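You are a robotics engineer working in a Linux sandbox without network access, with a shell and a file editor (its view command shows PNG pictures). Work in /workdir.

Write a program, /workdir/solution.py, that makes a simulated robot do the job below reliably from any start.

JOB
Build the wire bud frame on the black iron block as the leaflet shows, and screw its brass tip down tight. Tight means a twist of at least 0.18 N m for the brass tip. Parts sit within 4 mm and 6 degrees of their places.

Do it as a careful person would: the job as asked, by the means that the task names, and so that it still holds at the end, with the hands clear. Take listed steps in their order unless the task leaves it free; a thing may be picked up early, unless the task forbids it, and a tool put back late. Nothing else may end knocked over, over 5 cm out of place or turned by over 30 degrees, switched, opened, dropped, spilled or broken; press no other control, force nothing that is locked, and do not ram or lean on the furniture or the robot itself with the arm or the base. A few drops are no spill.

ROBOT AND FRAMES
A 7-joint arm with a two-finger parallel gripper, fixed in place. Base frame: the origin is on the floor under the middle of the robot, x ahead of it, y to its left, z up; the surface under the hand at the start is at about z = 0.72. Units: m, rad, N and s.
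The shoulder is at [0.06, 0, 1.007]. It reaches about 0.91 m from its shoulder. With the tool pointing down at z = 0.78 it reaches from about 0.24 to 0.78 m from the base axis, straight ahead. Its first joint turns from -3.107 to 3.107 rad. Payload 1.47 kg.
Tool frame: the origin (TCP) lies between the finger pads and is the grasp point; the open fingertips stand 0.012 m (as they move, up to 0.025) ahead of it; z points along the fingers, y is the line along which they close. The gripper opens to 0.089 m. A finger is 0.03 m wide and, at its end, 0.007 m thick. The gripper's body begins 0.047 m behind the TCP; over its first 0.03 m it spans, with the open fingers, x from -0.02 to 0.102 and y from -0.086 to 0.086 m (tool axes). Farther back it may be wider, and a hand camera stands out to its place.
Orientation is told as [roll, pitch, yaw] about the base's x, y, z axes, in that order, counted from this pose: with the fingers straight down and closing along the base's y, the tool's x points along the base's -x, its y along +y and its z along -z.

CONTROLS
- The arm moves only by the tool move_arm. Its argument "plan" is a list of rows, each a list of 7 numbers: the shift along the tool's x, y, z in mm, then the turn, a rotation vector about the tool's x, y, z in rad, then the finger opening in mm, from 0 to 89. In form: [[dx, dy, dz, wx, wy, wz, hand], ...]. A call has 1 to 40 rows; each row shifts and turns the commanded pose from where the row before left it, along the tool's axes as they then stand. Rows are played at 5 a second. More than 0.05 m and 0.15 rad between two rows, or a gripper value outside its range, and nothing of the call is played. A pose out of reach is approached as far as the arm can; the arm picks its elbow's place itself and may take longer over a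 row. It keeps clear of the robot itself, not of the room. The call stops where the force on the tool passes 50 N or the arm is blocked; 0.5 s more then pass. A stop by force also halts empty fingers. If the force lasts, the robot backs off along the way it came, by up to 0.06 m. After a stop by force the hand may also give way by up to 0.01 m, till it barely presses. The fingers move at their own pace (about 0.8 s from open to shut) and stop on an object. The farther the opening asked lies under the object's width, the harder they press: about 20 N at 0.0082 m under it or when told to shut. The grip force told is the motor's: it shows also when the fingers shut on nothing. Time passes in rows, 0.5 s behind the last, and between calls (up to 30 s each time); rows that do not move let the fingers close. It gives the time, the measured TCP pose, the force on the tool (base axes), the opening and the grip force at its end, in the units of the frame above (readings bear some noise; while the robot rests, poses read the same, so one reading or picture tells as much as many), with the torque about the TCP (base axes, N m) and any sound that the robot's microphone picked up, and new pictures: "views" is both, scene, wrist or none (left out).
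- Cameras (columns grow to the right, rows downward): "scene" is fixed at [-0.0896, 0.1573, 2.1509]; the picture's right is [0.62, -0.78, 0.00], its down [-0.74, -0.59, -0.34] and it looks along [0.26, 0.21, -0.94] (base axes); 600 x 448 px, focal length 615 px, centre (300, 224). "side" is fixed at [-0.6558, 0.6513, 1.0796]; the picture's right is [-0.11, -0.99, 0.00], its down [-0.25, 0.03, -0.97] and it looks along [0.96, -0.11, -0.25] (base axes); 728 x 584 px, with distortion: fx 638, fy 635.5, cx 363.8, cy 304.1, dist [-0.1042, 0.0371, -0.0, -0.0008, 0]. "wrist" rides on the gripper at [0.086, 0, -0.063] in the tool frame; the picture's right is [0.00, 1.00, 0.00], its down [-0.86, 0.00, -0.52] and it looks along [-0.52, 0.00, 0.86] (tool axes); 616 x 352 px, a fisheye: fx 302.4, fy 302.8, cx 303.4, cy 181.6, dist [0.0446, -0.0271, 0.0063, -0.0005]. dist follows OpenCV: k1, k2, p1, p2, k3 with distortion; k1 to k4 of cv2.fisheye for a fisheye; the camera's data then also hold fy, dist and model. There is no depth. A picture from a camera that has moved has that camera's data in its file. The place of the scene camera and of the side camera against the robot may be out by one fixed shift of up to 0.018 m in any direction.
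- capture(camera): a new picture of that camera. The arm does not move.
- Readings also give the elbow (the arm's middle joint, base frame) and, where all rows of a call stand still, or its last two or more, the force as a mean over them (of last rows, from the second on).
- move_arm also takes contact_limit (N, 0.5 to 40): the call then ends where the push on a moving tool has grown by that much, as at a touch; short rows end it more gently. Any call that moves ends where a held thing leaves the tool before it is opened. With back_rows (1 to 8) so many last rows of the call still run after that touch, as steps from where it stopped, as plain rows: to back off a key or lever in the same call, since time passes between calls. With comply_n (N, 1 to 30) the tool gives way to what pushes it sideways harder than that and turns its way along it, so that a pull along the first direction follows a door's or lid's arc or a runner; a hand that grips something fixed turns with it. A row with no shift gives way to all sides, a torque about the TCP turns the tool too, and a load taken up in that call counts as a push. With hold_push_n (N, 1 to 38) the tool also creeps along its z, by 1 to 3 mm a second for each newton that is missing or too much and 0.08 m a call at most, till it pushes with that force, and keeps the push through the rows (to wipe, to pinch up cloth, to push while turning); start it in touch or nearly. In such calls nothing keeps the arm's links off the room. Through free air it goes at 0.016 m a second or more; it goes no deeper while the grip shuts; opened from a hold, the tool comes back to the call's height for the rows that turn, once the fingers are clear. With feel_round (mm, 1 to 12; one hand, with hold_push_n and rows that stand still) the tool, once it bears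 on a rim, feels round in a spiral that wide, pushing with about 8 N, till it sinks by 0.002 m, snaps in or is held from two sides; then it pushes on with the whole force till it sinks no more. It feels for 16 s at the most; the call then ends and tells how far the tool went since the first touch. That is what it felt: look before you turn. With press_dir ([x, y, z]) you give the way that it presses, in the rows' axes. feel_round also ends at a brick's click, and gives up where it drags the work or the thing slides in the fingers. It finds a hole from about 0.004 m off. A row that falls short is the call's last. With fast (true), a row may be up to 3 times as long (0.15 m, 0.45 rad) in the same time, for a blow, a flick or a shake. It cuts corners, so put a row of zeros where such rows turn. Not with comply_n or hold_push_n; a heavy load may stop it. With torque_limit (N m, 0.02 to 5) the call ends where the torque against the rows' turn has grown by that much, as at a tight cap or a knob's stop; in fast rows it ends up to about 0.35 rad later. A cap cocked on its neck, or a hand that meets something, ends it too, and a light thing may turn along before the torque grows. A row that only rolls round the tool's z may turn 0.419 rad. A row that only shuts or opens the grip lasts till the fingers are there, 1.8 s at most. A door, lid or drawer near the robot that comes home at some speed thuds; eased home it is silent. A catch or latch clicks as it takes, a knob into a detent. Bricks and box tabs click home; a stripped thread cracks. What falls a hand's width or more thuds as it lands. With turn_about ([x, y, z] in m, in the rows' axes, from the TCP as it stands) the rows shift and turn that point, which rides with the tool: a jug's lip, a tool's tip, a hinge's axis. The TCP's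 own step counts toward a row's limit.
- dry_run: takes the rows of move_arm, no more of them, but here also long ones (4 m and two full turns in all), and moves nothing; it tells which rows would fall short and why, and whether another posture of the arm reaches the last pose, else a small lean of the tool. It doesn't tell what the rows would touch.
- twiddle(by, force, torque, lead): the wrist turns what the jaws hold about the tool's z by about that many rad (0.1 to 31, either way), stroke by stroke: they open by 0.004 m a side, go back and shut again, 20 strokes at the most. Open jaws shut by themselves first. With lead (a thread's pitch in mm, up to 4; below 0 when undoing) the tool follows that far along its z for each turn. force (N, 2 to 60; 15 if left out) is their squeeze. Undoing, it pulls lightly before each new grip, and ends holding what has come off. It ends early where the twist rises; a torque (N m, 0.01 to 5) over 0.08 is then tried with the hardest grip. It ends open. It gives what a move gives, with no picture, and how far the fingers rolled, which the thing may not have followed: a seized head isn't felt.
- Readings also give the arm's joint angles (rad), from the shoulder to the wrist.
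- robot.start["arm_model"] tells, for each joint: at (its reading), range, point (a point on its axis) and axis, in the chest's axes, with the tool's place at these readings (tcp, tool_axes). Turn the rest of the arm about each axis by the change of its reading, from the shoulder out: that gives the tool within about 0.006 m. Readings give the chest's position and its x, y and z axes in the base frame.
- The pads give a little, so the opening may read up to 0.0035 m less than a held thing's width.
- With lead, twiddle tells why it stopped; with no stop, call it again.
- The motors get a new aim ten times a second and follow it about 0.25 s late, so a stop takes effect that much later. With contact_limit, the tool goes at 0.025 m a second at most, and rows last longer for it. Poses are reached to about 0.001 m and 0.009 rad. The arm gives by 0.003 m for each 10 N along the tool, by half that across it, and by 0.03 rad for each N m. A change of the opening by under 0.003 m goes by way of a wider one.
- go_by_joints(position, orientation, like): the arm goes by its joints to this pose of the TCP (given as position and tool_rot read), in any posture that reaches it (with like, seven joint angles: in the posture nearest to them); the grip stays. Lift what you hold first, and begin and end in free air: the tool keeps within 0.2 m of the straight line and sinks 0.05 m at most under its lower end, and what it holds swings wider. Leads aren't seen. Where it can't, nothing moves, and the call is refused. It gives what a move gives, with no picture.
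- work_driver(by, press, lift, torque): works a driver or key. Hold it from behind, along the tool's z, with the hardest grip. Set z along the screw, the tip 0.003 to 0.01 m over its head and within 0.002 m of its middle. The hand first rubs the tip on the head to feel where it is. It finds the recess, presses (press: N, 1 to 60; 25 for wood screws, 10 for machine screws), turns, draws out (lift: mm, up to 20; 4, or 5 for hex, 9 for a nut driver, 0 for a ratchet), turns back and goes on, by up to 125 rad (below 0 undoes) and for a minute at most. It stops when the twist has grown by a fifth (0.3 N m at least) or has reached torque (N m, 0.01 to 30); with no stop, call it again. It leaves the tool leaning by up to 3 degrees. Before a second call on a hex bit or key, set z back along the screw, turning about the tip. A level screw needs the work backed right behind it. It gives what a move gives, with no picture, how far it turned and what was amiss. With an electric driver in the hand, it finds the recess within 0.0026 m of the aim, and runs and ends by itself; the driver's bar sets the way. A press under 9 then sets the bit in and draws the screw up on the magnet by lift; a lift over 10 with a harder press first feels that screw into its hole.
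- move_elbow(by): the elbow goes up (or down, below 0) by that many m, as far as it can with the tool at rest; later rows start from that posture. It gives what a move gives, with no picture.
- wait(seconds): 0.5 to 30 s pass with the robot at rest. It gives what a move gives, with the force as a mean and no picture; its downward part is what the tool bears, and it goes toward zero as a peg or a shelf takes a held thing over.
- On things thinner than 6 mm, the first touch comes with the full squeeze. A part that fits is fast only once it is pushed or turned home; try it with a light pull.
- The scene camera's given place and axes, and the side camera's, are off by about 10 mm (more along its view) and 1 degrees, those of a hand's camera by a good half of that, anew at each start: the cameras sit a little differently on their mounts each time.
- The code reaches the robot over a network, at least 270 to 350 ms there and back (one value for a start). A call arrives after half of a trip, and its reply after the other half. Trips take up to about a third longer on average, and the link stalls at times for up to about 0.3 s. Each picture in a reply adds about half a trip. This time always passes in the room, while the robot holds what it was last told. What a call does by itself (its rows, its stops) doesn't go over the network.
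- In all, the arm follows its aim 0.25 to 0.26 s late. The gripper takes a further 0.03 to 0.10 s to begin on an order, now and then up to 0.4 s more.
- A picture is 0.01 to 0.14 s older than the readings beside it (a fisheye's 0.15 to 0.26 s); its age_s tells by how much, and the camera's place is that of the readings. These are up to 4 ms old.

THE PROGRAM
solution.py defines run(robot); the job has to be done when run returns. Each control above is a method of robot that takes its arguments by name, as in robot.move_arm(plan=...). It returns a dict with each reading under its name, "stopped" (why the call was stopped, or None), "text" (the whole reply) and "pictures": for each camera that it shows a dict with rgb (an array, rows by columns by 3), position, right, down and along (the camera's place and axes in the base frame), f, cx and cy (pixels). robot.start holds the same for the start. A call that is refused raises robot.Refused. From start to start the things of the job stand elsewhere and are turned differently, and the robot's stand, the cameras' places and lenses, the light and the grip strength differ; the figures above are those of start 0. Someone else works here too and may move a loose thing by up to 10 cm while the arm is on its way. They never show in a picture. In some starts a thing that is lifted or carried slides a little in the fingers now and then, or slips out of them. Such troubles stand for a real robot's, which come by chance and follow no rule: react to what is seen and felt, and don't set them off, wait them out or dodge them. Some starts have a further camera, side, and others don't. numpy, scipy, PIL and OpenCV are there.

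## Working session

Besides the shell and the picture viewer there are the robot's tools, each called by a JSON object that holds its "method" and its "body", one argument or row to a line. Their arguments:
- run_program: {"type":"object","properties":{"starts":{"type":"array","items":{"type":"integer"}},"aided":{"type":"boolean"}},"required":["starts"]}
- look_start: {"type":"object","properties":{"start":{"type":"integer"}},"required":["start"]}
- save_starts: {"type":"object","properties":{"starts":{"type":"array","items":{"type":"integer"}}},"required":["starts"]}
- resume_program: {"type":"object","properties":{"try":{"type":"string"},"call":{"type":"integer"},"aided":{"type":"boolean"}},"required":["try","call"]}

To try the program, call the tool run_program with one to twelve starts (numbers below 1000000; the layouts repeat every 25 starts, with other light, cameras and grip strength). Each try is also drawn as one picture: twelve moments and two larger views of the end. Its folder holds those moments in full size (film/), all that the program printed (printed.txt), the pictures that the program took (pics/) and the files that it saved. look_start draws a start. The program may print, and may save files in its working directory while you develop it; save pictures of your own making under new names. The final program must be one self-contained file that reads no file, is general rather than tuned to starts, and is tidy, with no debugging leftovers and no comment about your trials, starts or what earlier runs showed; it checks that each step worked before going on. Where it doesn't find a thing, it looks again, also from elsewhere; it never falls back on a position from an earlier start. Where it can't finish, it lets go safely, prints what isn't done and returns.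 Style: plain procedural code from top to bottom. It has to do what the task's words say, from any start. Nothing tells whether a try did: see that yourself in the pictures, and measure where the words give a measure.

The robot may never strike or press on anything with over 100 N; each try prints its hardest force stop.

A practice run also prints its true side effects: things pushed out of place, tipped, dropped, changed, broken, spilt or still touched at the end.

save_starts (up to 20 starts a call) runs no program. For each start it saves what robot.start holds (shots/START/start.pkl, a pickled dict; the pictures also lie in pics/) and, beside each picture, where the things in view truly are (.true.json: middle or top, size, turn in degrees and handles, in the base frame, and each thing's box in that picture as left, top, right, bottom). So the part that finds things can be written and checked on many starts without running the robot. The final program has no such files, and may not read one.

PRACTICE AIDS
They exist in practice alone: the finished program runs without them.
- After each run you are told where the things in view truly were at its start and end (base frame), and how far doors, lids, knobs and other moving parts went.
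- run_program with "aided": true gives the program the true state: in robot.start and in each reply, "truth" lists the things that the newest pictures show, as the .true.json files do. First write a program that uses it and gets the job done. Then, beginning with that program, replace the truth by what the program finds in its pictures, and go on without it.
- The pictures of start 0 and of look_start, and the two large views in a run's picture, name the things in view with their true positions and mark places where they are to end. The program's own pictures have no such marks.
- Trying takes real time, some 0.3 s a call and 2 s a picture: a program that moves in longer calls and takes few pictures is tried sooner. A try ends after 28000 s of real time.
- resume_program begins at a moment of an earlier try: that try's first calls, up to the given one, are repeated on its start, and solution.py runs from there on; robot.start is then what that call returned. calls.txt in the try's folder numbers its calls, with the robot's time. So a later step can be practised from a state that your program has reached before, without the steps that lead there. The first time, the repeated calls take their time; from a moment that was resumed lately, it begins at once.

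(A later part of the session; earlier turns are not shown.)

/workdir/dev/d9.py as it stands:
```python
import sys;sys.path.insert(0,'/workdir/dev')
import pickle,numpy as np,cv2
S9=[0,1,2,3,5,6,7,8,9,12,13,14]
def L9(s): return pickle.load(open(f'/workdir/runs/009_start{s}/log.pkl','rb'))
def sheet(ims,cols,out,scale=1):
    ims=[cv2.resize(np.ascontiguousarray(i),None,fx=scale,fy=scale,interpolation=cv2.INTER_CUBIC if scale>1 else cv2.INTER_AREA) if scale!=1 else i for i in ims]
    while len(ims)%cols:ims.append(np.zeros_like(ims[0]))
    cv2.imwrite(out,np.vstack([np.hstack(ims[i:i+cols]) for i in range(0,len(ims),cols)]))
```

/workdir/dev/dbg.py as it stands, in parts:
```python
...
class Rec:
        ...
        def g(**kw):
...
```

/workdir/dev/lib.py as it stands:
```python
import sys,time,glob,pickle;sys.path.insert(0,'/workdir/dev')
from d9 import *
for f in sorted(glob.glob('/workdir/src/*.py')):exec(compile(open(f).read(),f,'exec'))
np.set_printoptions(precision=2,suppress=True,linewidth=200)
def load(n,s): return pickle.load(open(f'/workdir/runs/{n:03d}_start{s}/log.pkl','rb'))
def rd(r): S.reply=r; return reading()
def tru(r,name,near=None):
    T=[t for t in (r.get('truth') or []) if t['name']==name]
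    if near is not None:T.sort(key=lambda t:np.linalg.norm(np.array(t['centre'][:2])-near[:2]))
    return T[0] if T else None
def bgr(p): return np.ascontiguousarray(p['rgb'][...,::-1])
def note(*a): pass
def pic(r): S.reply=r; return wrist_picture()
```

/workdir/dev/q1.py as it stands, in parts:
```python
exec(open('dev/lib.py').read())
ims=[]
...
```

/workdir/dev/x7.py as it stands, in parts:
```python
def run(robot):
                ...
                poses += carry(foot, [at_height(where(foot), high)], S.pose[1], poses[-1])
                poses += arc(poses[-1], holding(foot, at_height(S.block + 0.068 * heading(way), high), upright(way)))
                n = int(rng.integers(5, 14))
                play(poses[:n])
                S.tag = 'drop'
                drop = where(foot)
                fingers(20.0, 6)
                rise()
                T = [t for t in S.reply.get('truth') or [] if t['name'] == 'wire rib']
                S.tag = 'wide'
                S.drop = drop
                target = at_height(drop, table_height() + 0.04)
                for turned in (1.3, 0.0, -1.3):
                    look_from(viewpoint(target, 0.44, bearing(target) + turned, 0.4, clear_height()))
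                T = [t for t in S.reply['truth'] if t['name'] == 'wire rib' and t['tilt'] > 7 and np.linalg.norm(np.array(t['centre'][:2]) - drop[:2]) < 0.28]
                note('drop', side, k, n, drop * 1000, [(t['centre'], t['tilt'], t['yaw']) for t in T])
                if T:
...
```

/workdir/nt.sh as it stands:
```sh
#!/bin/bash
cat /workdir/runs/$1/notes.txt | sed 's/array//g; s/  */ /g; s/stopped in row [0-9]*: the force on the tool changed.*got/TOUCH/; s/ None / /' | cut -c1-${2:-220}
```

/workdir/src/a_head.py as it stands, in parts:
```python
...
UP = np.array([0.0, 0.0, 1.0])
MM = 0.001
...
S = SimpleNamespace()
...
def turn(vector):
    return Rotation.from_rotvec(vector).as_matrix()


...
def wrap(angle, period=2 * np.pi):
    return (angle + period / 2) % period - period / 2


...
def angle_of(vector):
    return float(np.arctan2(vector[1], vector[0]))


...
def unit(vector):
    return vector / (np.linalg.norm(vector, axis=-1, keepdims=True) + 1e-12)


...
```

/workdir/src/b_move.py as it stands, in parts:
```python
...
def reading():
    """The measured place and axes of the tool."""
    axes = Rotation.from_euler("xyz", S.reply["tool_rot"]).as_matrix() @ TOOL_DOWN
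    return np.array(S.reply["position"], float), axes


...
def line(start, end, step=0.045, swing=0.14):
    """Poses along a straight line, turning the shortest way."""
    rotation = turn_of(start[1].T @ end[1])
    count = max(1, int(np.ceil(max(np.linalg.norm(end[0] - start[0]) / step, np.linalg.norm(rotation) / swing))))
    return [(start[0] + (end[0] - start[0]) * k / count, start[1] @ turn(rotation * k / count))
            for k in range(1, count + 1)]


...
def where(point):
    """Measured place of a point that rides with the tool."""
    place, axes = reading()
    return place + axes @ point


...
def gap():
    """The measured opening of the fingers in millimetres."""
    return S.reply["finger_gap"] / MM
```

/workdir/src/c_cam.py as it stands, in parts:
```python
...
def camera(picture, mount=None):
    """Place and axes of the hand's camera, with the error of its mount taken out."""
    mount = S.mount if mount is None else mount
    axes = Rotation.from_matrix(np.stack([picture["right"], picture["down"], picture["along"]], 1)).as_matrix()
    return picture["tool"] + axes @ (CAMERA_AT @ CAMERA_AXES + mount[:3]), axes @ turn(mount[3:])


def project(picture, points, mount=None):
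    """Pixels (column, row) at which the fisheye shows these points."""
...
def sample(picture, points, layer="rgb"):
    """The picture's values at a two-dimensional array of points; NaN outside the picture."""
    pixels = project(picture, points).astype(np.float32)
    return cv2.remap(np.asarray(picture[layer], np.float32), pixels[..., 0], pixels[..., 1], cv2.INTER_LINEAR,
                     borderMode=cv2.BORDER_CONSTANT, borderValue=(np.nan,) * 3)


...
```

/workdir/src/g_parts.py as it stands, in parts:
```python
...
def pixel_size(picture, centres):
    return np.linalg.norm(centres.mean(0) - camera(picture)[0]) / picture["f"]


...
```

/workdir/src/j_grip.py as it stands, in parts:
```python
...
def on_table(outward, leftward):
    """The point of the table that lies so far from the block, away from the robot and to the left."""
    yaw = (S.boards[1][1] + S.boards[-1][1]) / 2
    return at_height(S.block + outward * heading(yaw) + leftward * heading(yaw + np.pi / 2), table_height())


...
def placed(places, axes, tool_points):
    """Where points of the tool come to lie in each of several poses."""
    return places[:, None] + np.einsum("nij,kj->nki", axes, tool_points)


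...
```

View /workdir/v/a.png

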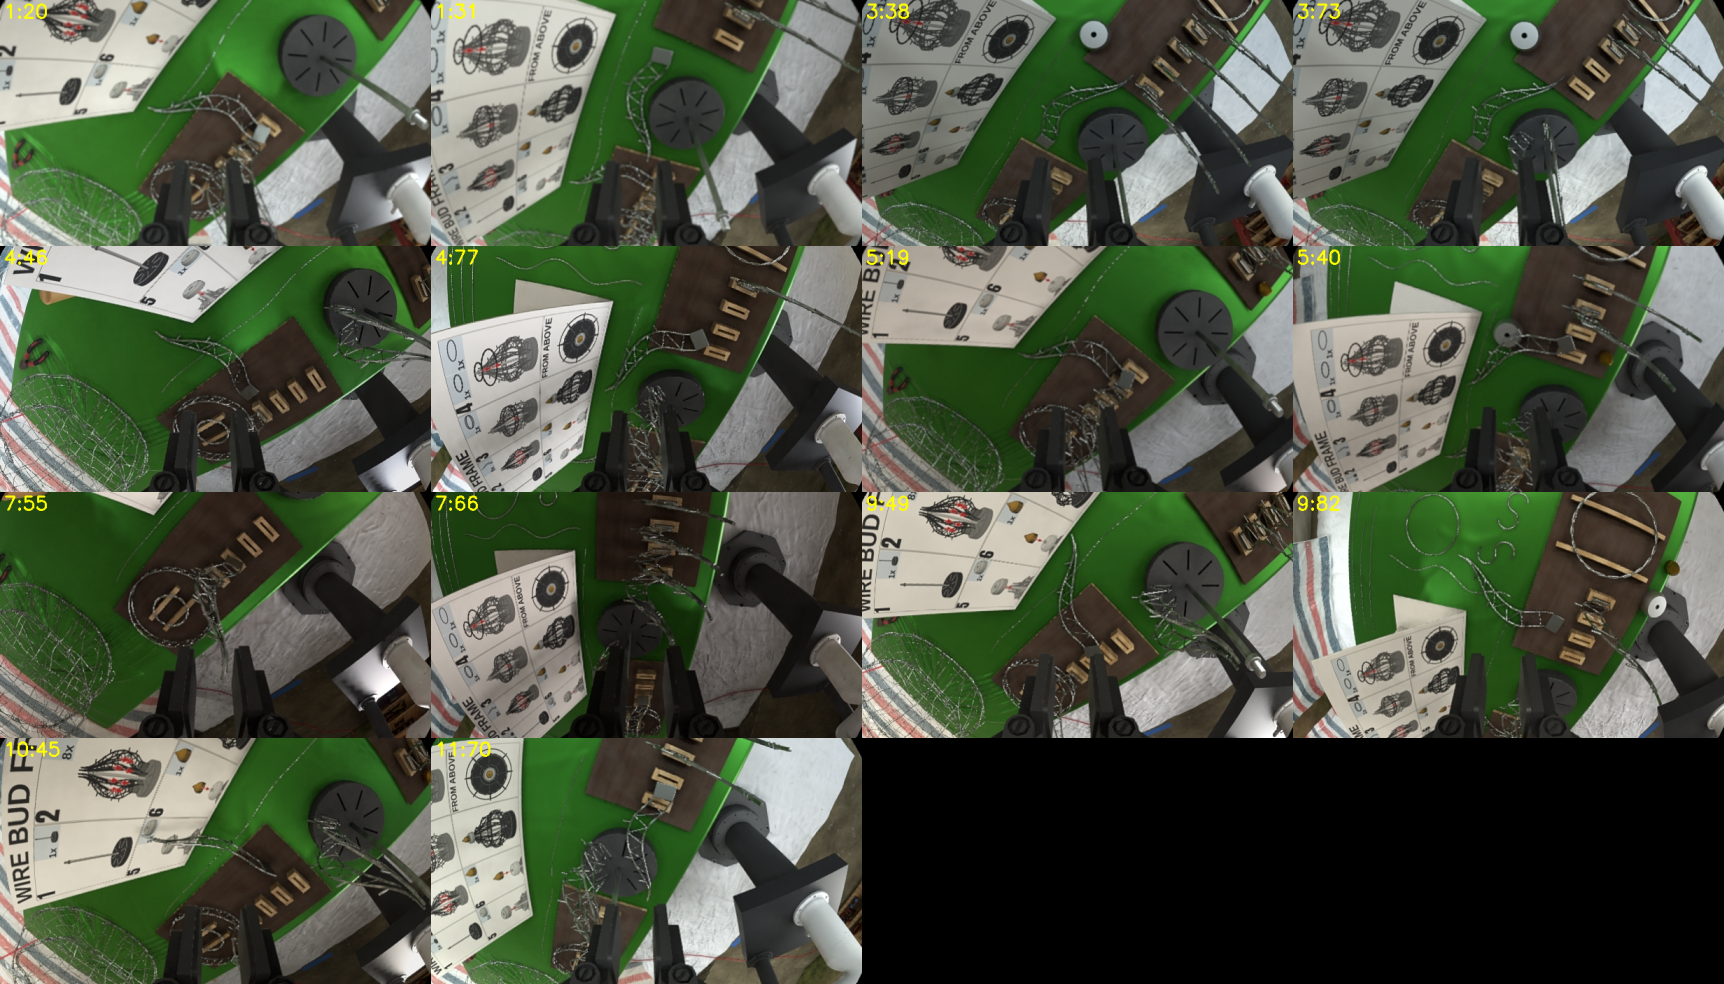

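```bash
cd /workdir && cp -r src src_v1 && cat > dev/r1.py <<'EOF'
exec(open('dev/lib.py').read())
import warnings;warnings.simplefilter('ignore')
OUT=np.array([(15,24),(29,49),(40.5,74),(42,86),(41.5,96),(38,112),(31.5,128),(25,140),(13,156),(2,169),(-11,185),(-19,196),(-25,207),(-28,216),(-28.5,234)])
INN=np.array([(-14.5,24),(5,64),(14,94),(8,124),(-5,154),(-21,186),(-29.5,215)])
def samp(lines,step):
    P=[];T=[]
    for l in lines:
        for a,b in zip(l,l[1:]):
            n=max(1,int(round(np.linalg.norm(b-a)/step)))
            for k in range(n):P.append(a+(b-a)*(k+.5)/n);T.append(unit(b-a))
    f=lambda A:np.insert(np.array(A),1,0,axis=1)
    return f(P)*MM,f(T)
P,T=samp([OUT,INN,np.array([(41,75),(54,75)]),np.array([(25,140.5),(37.5,140.5)]),np.array([(-12,186),(1,186)])],7)
MID=np.array([0.01275,0,0.117]);P=P-MID
def rmatch(p,c,R,w=1.0):
    pts=c[:,None]+np.einsum('nij,kj->nki',R,P);tan=np.einsum('nij,kj->nki',R,T)
    ac=unit(np.cross(tan,pts-camera(p)[0]));cl=(0.0018+1.2*pixel_size(p,c))*w
    l,m,r=(sample(p,pts+ac*o,'tone') for o in(-cl,0,cl))
    con=np.minimum(np.linalg.norm(m-l,axis=-1),np.linalg.norm(m-r,axis=-1))
    return np.where(np.isnan(con),.2,np.tanh(con/2.0)).mean(1)
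def fit(ps,c,R,sp,rounds=14,n0=1500):
    rnd=np.random.default_rng(0)
    def poses(t):
        s=np.clip(t,-3,3)*sp;return c+s[:,:3],Rotation.from_rotvec(s[:,3:]).as_matrix()@R
    mean,sc,best=np.zeros(6),np.eye(6),np.zeros((1,6))
    for n in [n0]+[200]*rounds:
        t=np.vstack([best,rnd.multivariate_normal(mean,sc,n)]);s=np.mean([rmatch(p,*poses(t)) for p in ps],0)
        ld=t[np.argsort(-s)[:20]];w=np.linspace(2,.1,20)/21;sc=.25*sc+.75*np.cov(ld.T,aweights=w);mean,best=w@ld,ld[:1]
    cc,RR=poses(best);return s.max(),cc[0],RR[0]
rr,zz=np.meshgrid(np.arange(-40,65,.25)*MM,np.arange(245,-5,-.25)*MM)
A=[];GT={}
for s,i in((1,20),(1,31),(3,38),(4,46),(4,77),(5,19),(5,40),(9,49),(9,82),(11,70),(10,45),(7,55),(7,66)):
    L=load(18,s);vars(S).update(L[i]['state']);ps=[pic(L[j]) for j in range(i,i+3)]
    t=[t for t in L[i-1]['truth'] if t['name']=='wire rib' and t['tilt']>7 and np.linalg.norm(np.array(t['centre'][:2])-S.drop[:2])<.28][0]
    c=np.array(t['centre']);cand=[]
    Rs=Rotation.random(60000,random_state=1).as_matrix()
    Rs=Rs[np.abs(np.degrees(np.arccos(Rs[:,2,2]))-t['tilt'])<2]
    Rs=np.concatenate([Rotation.from_rotvec(np.arange(120)[:,None]*np.pi/60*UP).as_matrix()@turn([0,np.radians(t['tilt']),0])@turn(UP*a) for a in np.arange(24)*np.pi/12])
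    sc=np.mean([rmatch(p,np.tile(c,(len(Rs),1)),Rs) for p in ps],0)
    best=max((fit(ps,c,Rs[k],np.array([.001]*3+[.03,.03,.03]),10,400) for k in np.argsort(-sc)[:4]),key=lambda f:f[0])
    best=fit(ps,best[1],best[2],np.array([.001]*3+[.03,.03,.01]))
    print(s,i,round(best[0],2),(best[1]-c)*1000,t['tilt'],np.degrees(np.arccos(best[2][2,2])).round(1),best[2][:,1])
    GT[s,i]=best[1:]
    if t['tilt']>80:
        for p in ps:A.append(sample(p,best[1]+((rr-MID[0])[...,None]*best[2][:,0]+(zz-MID[2])[...,None]*best[2][:,2])))
pickle.dump(GT,open('dev/ribgt.pkl','wb'))
med=np.nanmean(np.array(A),0)
im=np.ascontiguousarray(np.clip(np.nan_to_num(med)*2,0,255).astype(np.uint8)[...,::-1]);im2=im.copy()
for z in range(0,245,10):cv2.putText(im,str(z),(0,int((245-z)*4)),0,.4,(0,255,255));cv2.line(im,(25,int((245-z)*4)),(35,int((245-z)*4)),(0,255,255))
for x in range(-30,65,10):cv2.putText(im,str(x),(int((x+40)*4),12),0,.4,(0,255,255));cv2.line(im,(int((x+40)*4),0),(int((x+40)*4),20),(0,255,255))
for q in (P+MID)*1000:cv2.circle(im2,(int((q[0]+40)*4),int((245-q[2])*4)),2,(0,0,255),-1)
sheet([im,im2],2,'v/a.png')
EOF
time python3 dev/r1.py
```

```text
1 20 0.73 [ 1.13 -0.76 -1.21] 99 97.5 [-0.14 -0.08 -0.99]
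1 31 0.67 [ 0.74  0.69 -1.32] 88 85.4 [-0.05  0.06 -1.  ]
3 38 0.71 [0.89 0.1  1.3 ] 88 88.1 [0.03 0.06 1.  ]
4 46 0.78 [ 0.18 -0.9   1.32] 92 92.1 [-0.03 -0.09 -1.  ]
4 77 0.74 [ 1.28 -1.37 -0.77] 97 96.1 [-0.12 -0.03 -0.99]
5 19 0.72 [ 0.44 -1.83  1.4 ] 99 99.9 [-0.22  0.07 -0.97]
5 40 0.62 [-0.11 -1.49  0.97] 97 97.9 [ 0.02 -0.24 -0.97]
9 49 0.78 [0.16 1.45 1.45] 98 101.4 [0.12 0.27 0.96]
9 82 0.83 [-0.52  0.89  0.25] 92 90.9 [ 0.08 -0.09  0.99]
11 70 0.72 [1.48 0.06 0.23] 89 88.1 [ 0.01  0.07 -1.  ]
10 45 0.79 [-0.53  0.04 -0.17] 68 68.1 [-0.15  0.99 -0.  ]
7 55 0.57 [ 0.83  0.38 -1.1 ] 19 18.1 [-0.33  0.9  -0.29]
7 66 0.61 [ 0.73 -0.12 -0.02] 8 7.7 [ 0.02  1.   -0.  ]
real	0m49.990s
user	0m48.252s
sys	0m2.073s
```

View /workdir/v/a.png

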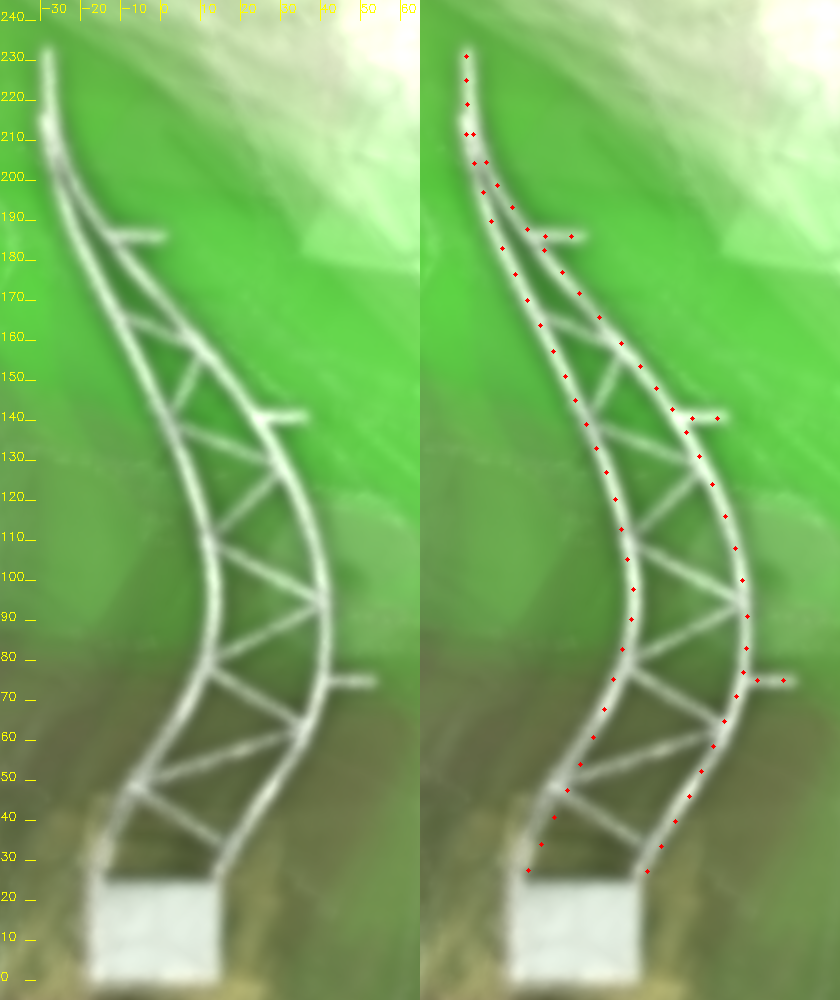

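```bash
cd /workdir && cat > dev/r2.py <<'EOF'
src=open('dev/r1.py').read().split("A=[];GT={}")[0];exec(src)
GT=pickle.load(open('dev/ribgt.pkl','rb'))
OUT=np.array([(14,24),(16.5,33),(26,48),(36,63),(40.5,76),(41.5,94),(38,112),(31,128),(22,144),(11,158),(-2,174),(-12,186),(-21,198),(-27,212),(-28,234)],float)
INN=np.array([(-16,24),(-13,37),(-6,48.5),(4,63),(11.5,78),(13.5,94),(12,110),(8,125),(2.5,139),(-10,166),(-20,186),(-26,200),(-28.5,214)],float)
ZIG=np.array([(16.5,33),(-6,48.5),(36,63),(11.5,78),(41,94),(12,110),(31,128),(2.5,139),(11,157),(-10,166)],float)
PR=[np.array([(41,75),(54,75)]),np.array([(25,140.5),(37,140.5)]),np.array([(-11,186),(1,186)])]
D={}
for (s,i) in GT:
    L=load(18,s);vars(S).update(L[i]['state']);D[s,i]=(L[i]['state'],[pic(L[j]) for j in range(i,i+3)])
for it in range(2):
    P,T=samp([OUT,INN,ZIG]+PR,6);P=P-MID;A=[]
    for k,(st,ps) in D.items():
        vars(S).update(st);sc,c,R=fit(ps,*GT[k],np.array([.001]*3+[.02,.02,.01]),10,300);GT[k]=(c,R)
        if it:print(k,round(sc,2),end='; ')
        if abs(R[2,1])>.9:
            for p in ps:A.append(sample(p,c+((rr-MID[0])[...,None]*R[:,0]+(zz-MID[2])[...,None]*R[:,2]))[...,2])
    m=np.nanmean(A,0);m=ndimage.gaussian_filter(m,1.5)
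    for C in(OUT,INN):
        for q in C[1:]:
            if q[1]>195 and C is INN:continue
            row=m[int((245-min(q[1],230))*4)];j=int((q[0]+40)*4);w=row[j-8:j+9];w=np.clip(w-(w.max()*.7+w.min()*.3),0,None);q[0]=(j-8+w@np.arange(17)/w.sum())/4-40
print();print(OUT.round(1).tolist());print(INN.round(1).tolist())
row=m[int((245-12)*4)];g=np.gradient(row);print('foot x',g[60:130].argmax()/4-25,g[190:250].argmin()/4+7.5)
col=m[:,160];g=np.gradient(col);print('foot z',245-(g[860:900].argmax()+860)/4,245-(g[960:].argmin()+960)/4)
for z,x in((75,48),(140.5,32),(186,-4)):
    j=int((x+40)*4);i0=int((245-z)*4);i=i0-10+m[i0-10:i0+10,j].argmax();print('prong z',245-i/4,'end',(j+np.gradient(m[i])[j:j+40].argmin())/4-40)
j=int((OUT[-1,0]+40)*4);print('top',245-np.gradient(m[:70,j]).argmax()/4)
pickle.dump(GT,open('dev/ribgt.pkl','wb'))
import json;print([t for t in json.load(open('shots/0/pics/000_side.true.json'))['things'] if t['name'] in('leaflet',)]);print([t for t in L[5]['truth'] if t['name']=='leaflet'])
EOF
python3 dev/r2.py
```

```text
(1, 20) 0.71; (1, 31) 0.65; (3, 38) 0.7; (4, 46) 0.77; (4, 77) 0.75; (5, 19) 0.73; (5, 40) 0.63; (9, 49) 0.77; (9, 82) 0.8; (11, 70) 0.69; (10, 45) 0.71; (7, 55) 0.55; (7, 66) 0.57; 
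[[14.0, 24.0], [17.4, 33.0], [27.3, 48.0], [36.0, 63.0], [40.5, 76.0], [40.4, 94.0], [37.5, 112.0], [30.6, 128.0], [21.6, 144.0], [10.3, 158.0], [-2.8, 174.0], [-10.9, 186.0], [-20.4, 198.0], [-26.8, 212.0], [-27.4, 234.0]]
[[-16.0, 24.0], [-13.0, 37.0], [-6.3, 48.5], [2.9, 63.0], [11.1, 78.0], [13.5, 94.0], [11.9, 110.0], [7.6, 125.0], [2.4, 139.0], [-10.1, 166.0], [-20.3, 186.0], [-26.0, 200.0], [-28.5, 214.0]]
foot x -18.0 14.75
foot z 25.0 -0.25
prong z 74.25 end 53.5
prong z 140.75 end 37.0
prong z 186.0 end 2.0
top 232.75
[]
[{'name': 'leaflet', 'centre': [0.87, 0.012, 0.853], 'size': [0.42, 0.193, 0.265], 'yaw': -91.0, 'tilt': 0, 'foot_top_z': [0.72, 0.985]}]
```

```bash
cd /workdir && cat > dev/q1.py <<'EOF'
exec(open('dev/lib.py').read())
def fingertip(o): return (12+55*(np.sqrt(1-(0.645-(89-o)/110)**2)-0.764))*MM
def boxes(o):
    side,end=o/2,fingertip(o)/MM
    return np.array([(-15,15,side,side+7,end-12,end),(-15,15,side,side+13,end-36,end-12),(-15,15,side,side+26,end-56,end-36),(-15,15,max(side-8,0),side/2+46,-77,end-56)])*MM
L=load(17,0);ims=[]
for o in(3,28,48,88):
    i=[i for i,r in enumerate(L) if r.get('pictures') and abs(r['finger_gap']*1000-o)<1.5][3]
    r=L[i];vars(S).update(L[30]['state']);p=pic(r);pl,ax=reading();im=cv2.resize(np.clip(bgr(p)*1.8,0,255).astype(np.uint8),None,fx=2,fy=2)
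    for b in boxes(gap()):
        for w in(-1,1):
            pts=np.array([(x,w*y,z) for x in np.linspace(*b[:2],4) for y in np.linspace(*b[2:4],3) for z in np.linspace(*b[4:],4)])
            px=project(p,pl+pts@ax.T)*2+.5
            cv2.polylines(im,[cv2.convexHull(px.astype(np.int32))],True,(0,255,255),1)
    ims.append(im[360:,216:1016])
sheet(ims,2,'v/a.png')
# leaflet corners
for s in (0,2,6,8,12,13,14,18):
    L=load(17,s);vars(S).update(L[30]['state'])
    t=[tru(r,'leaflet') for r in L[:12] if tru(r,'leaflet')][0]
    o=on_table(0,0);e=on_table(1,0)-o;n=on_table(0,1)-o;c=np.array(t['centre'])-o
    print(s,'foot',round(c@e-.0965,3),'mid',round(c@n,3),'yaw',round(np.degrees(wrap(np.radians(t['yaw']+90)-angle_of(e))),1),t['size'])
EOF
python3 dev/q1.py
```

```text
Traceback (most recent call last):
  File "/workdir/dev/q1.py", line 8, in <module>
    i=[i for i,r in enumerate(L) if r.get('pictures') and abs(r['finger_gap']*1000-o)<1.5][3]
      ~~~~~~~~~~~~~~~~~~~~~~~~~~~~~~~~~~~~~~~~~~~~~~~~~~~~~~~~~~~~~~~~~~~~~~~~~~~~~~~~~~~~^^^
IndexError: list index out of range
```

View /workdir/v/a.png

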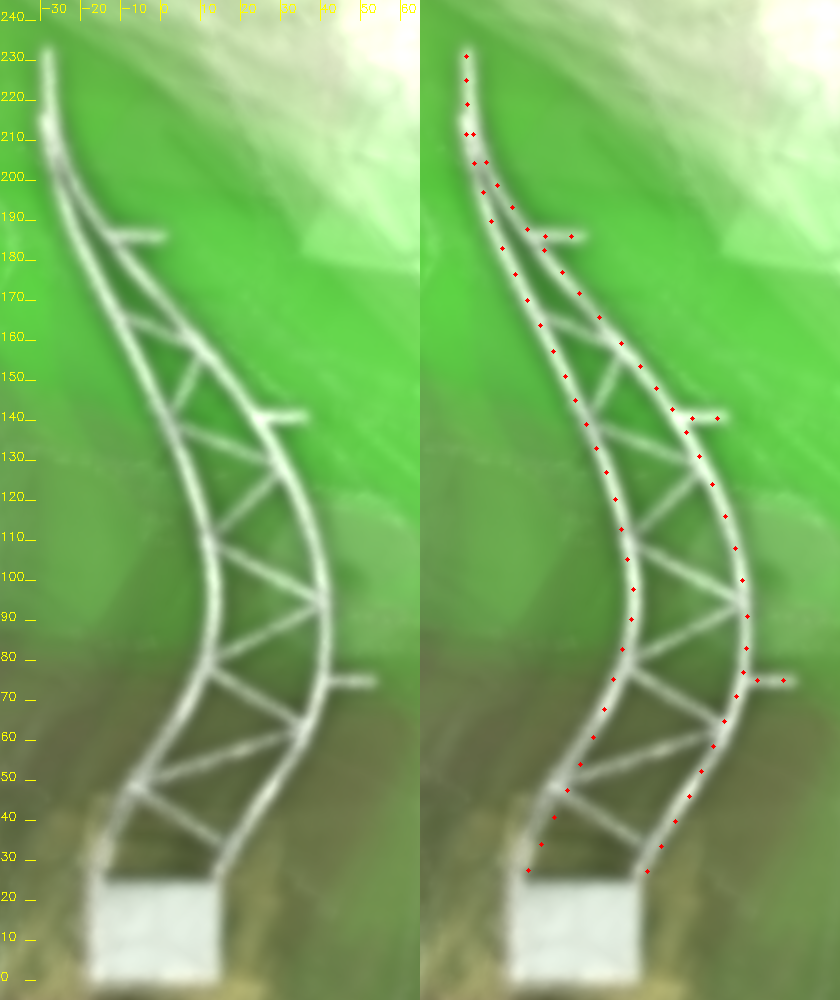

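```bash
cd /workdir && sed -i 's/<1.5\]\[3\]/<3][1]/' dev/q1.py && python3 dev/q1.py
```

```text
0 foot 0.159 mid 0.068 yaw 8.6 [0.42, 0.193, 0.265]
2 foot 0.143 mid 0.02 yaw 2.9 [0.42, 0.193, 0.265]
6 foot 0.173 mid 0.05 yaw -6.3 [0.42, 0.193, 0.265]
8 foot 0.152 mid 0.04 yaw 2.3 [0.42, 0.193, 0.265]
12 foot 0.123 mid 0.086 yaw 6.3 [0.42, 0.193, 0.265]
13 foot 0.143 mid 0.055 yaw 1.2 [0.42, 0.193, 0.265]
14 foot 0.158 mid 0.085 yaw -5.9 [0.42, 0.193, 0.265]
18 foot 0.154 mid 0.098 yaw 0.9 [0.42, 0.193, 0.265]
```

View /workdir/v/a.png

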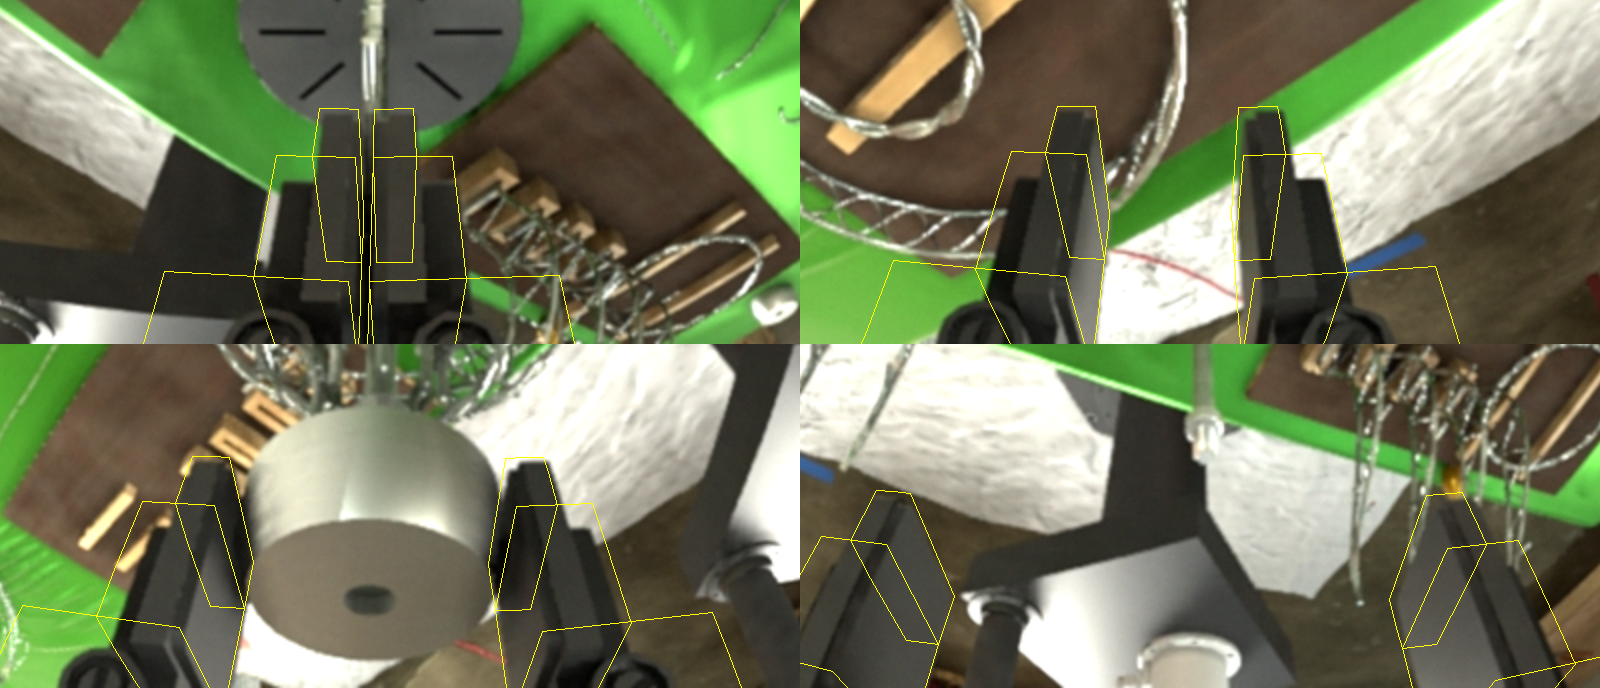

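```bash
cd /workdir && cat > dev/q2.py <<'EOF'
import numpy as np
from scipy.interpolate import CubicSpline
OUT=np.array([[14.0, 24.0], [17.4, 33.0], [27.3, 48.0], [36.0, 63.0], [40.3, 76.0], [40.7, 94.0], [37.5, 112.0], [30.6, 128.0], [21.6, 144.0], [10.3, 158.0], [-2.8, 174.0], [-11.5, 186.0], [-20.4, 198.0], [-26.8, 212.0]])+[1.2,0]
INN=np.array([[-16.0, 24.0], [-13.0, 37.0], [-6.3, 48.5], [2.9, 63.0], [11.1, 78.0], [13.5, 94.0], [11.9, 110.0], [7.6, 125.0], [2.4, 139.0], [-10.1, 166.0], [-20.3, 186.0], [-26.0, 200.0], [-28.5, 214.0]])+[1.2,0]
z=np.arange(24,212,.5)
P=np.vstack([np.c_[np.interp(z,C[:,1],C[:,0]),z] for C in(OUT,INN)]+[np.c_[np.arange(a,b),np.full(len(np.arange(a,b)),h)] for a,b,h in((42,55,74.5),(26,38,140.5),(-10,3,186))])
for h in range(40,185,4):
    c=np.array([(np.interp(h,OUT[:,1],OUT[:,0])+np.interp(h,INN[:,1],INN[:,0]))/2,h]);best=[]
    for a in np.radians(np.arange(-50,50,.5)):
        u=np.array([np.sin(a),np.cos(a)]);v=np.array([np.cos(a),-np.sin(a)]);q=P[np.abs((P-c)@u)<16.5]-c;q=q[np.abs(q@v)<35]
        w=q@v;best.append((w.max()-w.min()+2.6,a,(w.max()+w.min())/2))
    w,a,m=min(best);B=np.array(best);ok=B[B[:,0]<w+.3,1]
    print(h,'w %.1f ang %.2f'%(w,a),'centre',(c+m*np.array([np.cos(a),-np.sin(a)])).round(1),'range %.2f %.2f'%(ok.min(),ok.max()))
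EOF
python3 dev/q2.py | awk 'NR%1==0' | cut -c1-70 | paste - - | column -t -s $'\t'; ./nt.sh 017_start0 400 | grep -i "twiddle\|seated\|stud"
```

```text
[113|327] seated woven band 0.510 [-0.6 0.75 -0.68] 0.499
[137|423] seated large hoop 0.702 [ 0.64 -2.22 -0.49] 1.659
[158|485] seated small hoop 0.716 [-0.75 0.22 1.16] 3.521
[173|533] stud crown cup 0 0 [0.1 0.57] 970.329 49.100
[176|537] stud crown cup 0 1.400 [ 1.8 -0.03] 969.429 49.100
[179|542] stud crown cup 0 -1.400 [-1.4 -0.03] 970.029 49.100
[185|550] stud crown cup 1.200 0 [ 0.6 -0.83] 955.228 49.100
[190|564] seated crown cup 0.818 [ 0.01 -0.04 -0.39] 0.998
[217|657] stud brass tip 0 0 [0.31 0.12] 995.369 25.500
[219|661] stud brass tip 0 1.400 [0.21 0.91] 991.765 25.500
[220|723] twiddle ['chest axes: [[1.0, 0.0, 0.0], [0.0, 1.0, 0.0], [0.0, 0.0, 1.0]]', 'fingers rolled: 18.326', 'strokes: 7'] [285.5 504.8 997.3]
[221|783] twiddle ['chest axes: [[1.0, 0.0, 0.0], [0.0, 1.0, 0.0], [0.0, 0.0, 1.0]]', 'fingers rolled: 15.708', 'strokes: 6'] [285.7 505.4 993.8]
[222|827] twiddle ['fingers rolled: 4.555', 'strokes: 5', 'stopped: the twist at the wrist rose to the torque asked for'] [285.8 505.2 993.3]
[226|837] seated brass tip 0.808 [-0.05 -0.2 0. ] 1.902bash: column: command not found
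```

```bash
cd /workdir && python3 dev/q2.py | cut -c1-70 | awk 'NR%2==1'; python3 - <<'EOF'
exec(open('/workdir/dev/lib.py').read())
L=load(17,0)
for i in (218,219,220,221): print(L[i]['text'].split('chest axes')[1][50:], L[i]['position'], L[i]['tool_rot'], L[i]['finger_gap'], L[i]['ft_torque'])
print([k for k in L[221] if k not in L[218]])
EOF
```

```text
40 w 32.5 ang 0.52 centre [ 7.  39.7] range 0.50 0.55
48 w 32.0 ang 0.52 centre [11.6 48. ] range 0.51 0.54
56 w 31.8 ang 0.53 centre [16.3 56. ] range 0.52 0.55
64 w 33.7 ang 0.44 centre [20.6 64.2] range 0.43 0.45
72 w 45.0 ang 0.64 centre [21.5 74.3] range 0.61 0.64
80 w 47.1 ang 0.23 centre [32.2 78.8] range 0.22 0.24
88 w 42.3 ang -0.18 centre [23.1 87.1] range -0.19 -0.17
96 w 32.0 ang 0.00 centre [27.2 96. ] range -0.02 0.00
104 w 31.5 ang -0.10 centre [ 26.4 104. ] range -0.13 -0.09
112 w 29.7 ang -0.18 centre [ 24.9 111.9] range -0.19 -0.17
120 w 29.6 ang -0.24 centre [ 22.9 120. ] range -0.24 -0.24
128 w 35.0 ang -0.31 centre [ 23.6 129.3] range -0.31 -0.29
136 w 35.1 ang -0.36 centre [ 20.7 137.7] range -0.38 -0.35
144 w 32.0 ang -0.79 centre [  9.4 141.3] range -0.80 -0.72
152 w 22.8 ang -0.45 centre [  7.7 152.3] range -0.58 -0.42
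160 w 20.2 ang -0.51 centre [  2.2 160.2] range -0.67 -0.45
168 w 21.5 ang -0.45 centre [ -0.5 169.3] range -0.45 -0.35
176 w 21.5 ang -0.46 centre [ -4.6 178. ] range -0.47 -0.43
184 w 21.4 ang -0.47 centre [ -8.8 186.4] range -0.50 -0.45
0]]
stopped in row 1: the force on the tool changed by as much as was asked; the commanded pose now lies on the row's line, as far along as the tool got [0.2854, 0.5041, 1.0013] [-0.002, 0.012, -2.002] 0.0255 [-0.02, -0.02, -0.03]
0]]
fingers rolled: 18.326
strokes: 7 [0.2855, 0.5048, 0.9973] [-0.009, -0.007, 1.66] 0.0395 [0.02, -0.01, -0.02]
0]]
fingers rolled: 15.708
strokes: 6 [0.2857, 0.5054, 0.9938] [-0.005, 0.007, 1.656] 0.0389 [-0.01, 0.0, -0.01]
0]]
fingers rolled: 4.555
strokes: 5
stopped: the twist at the wrist rose to the torque asked for [0.2858, 0.5052, 0.9933] [0.005, 0.005, -1.859] 0.0391 [0.04, 0.01, 0.01]
['mean force', 'fingers rolled', 'strokes']
```

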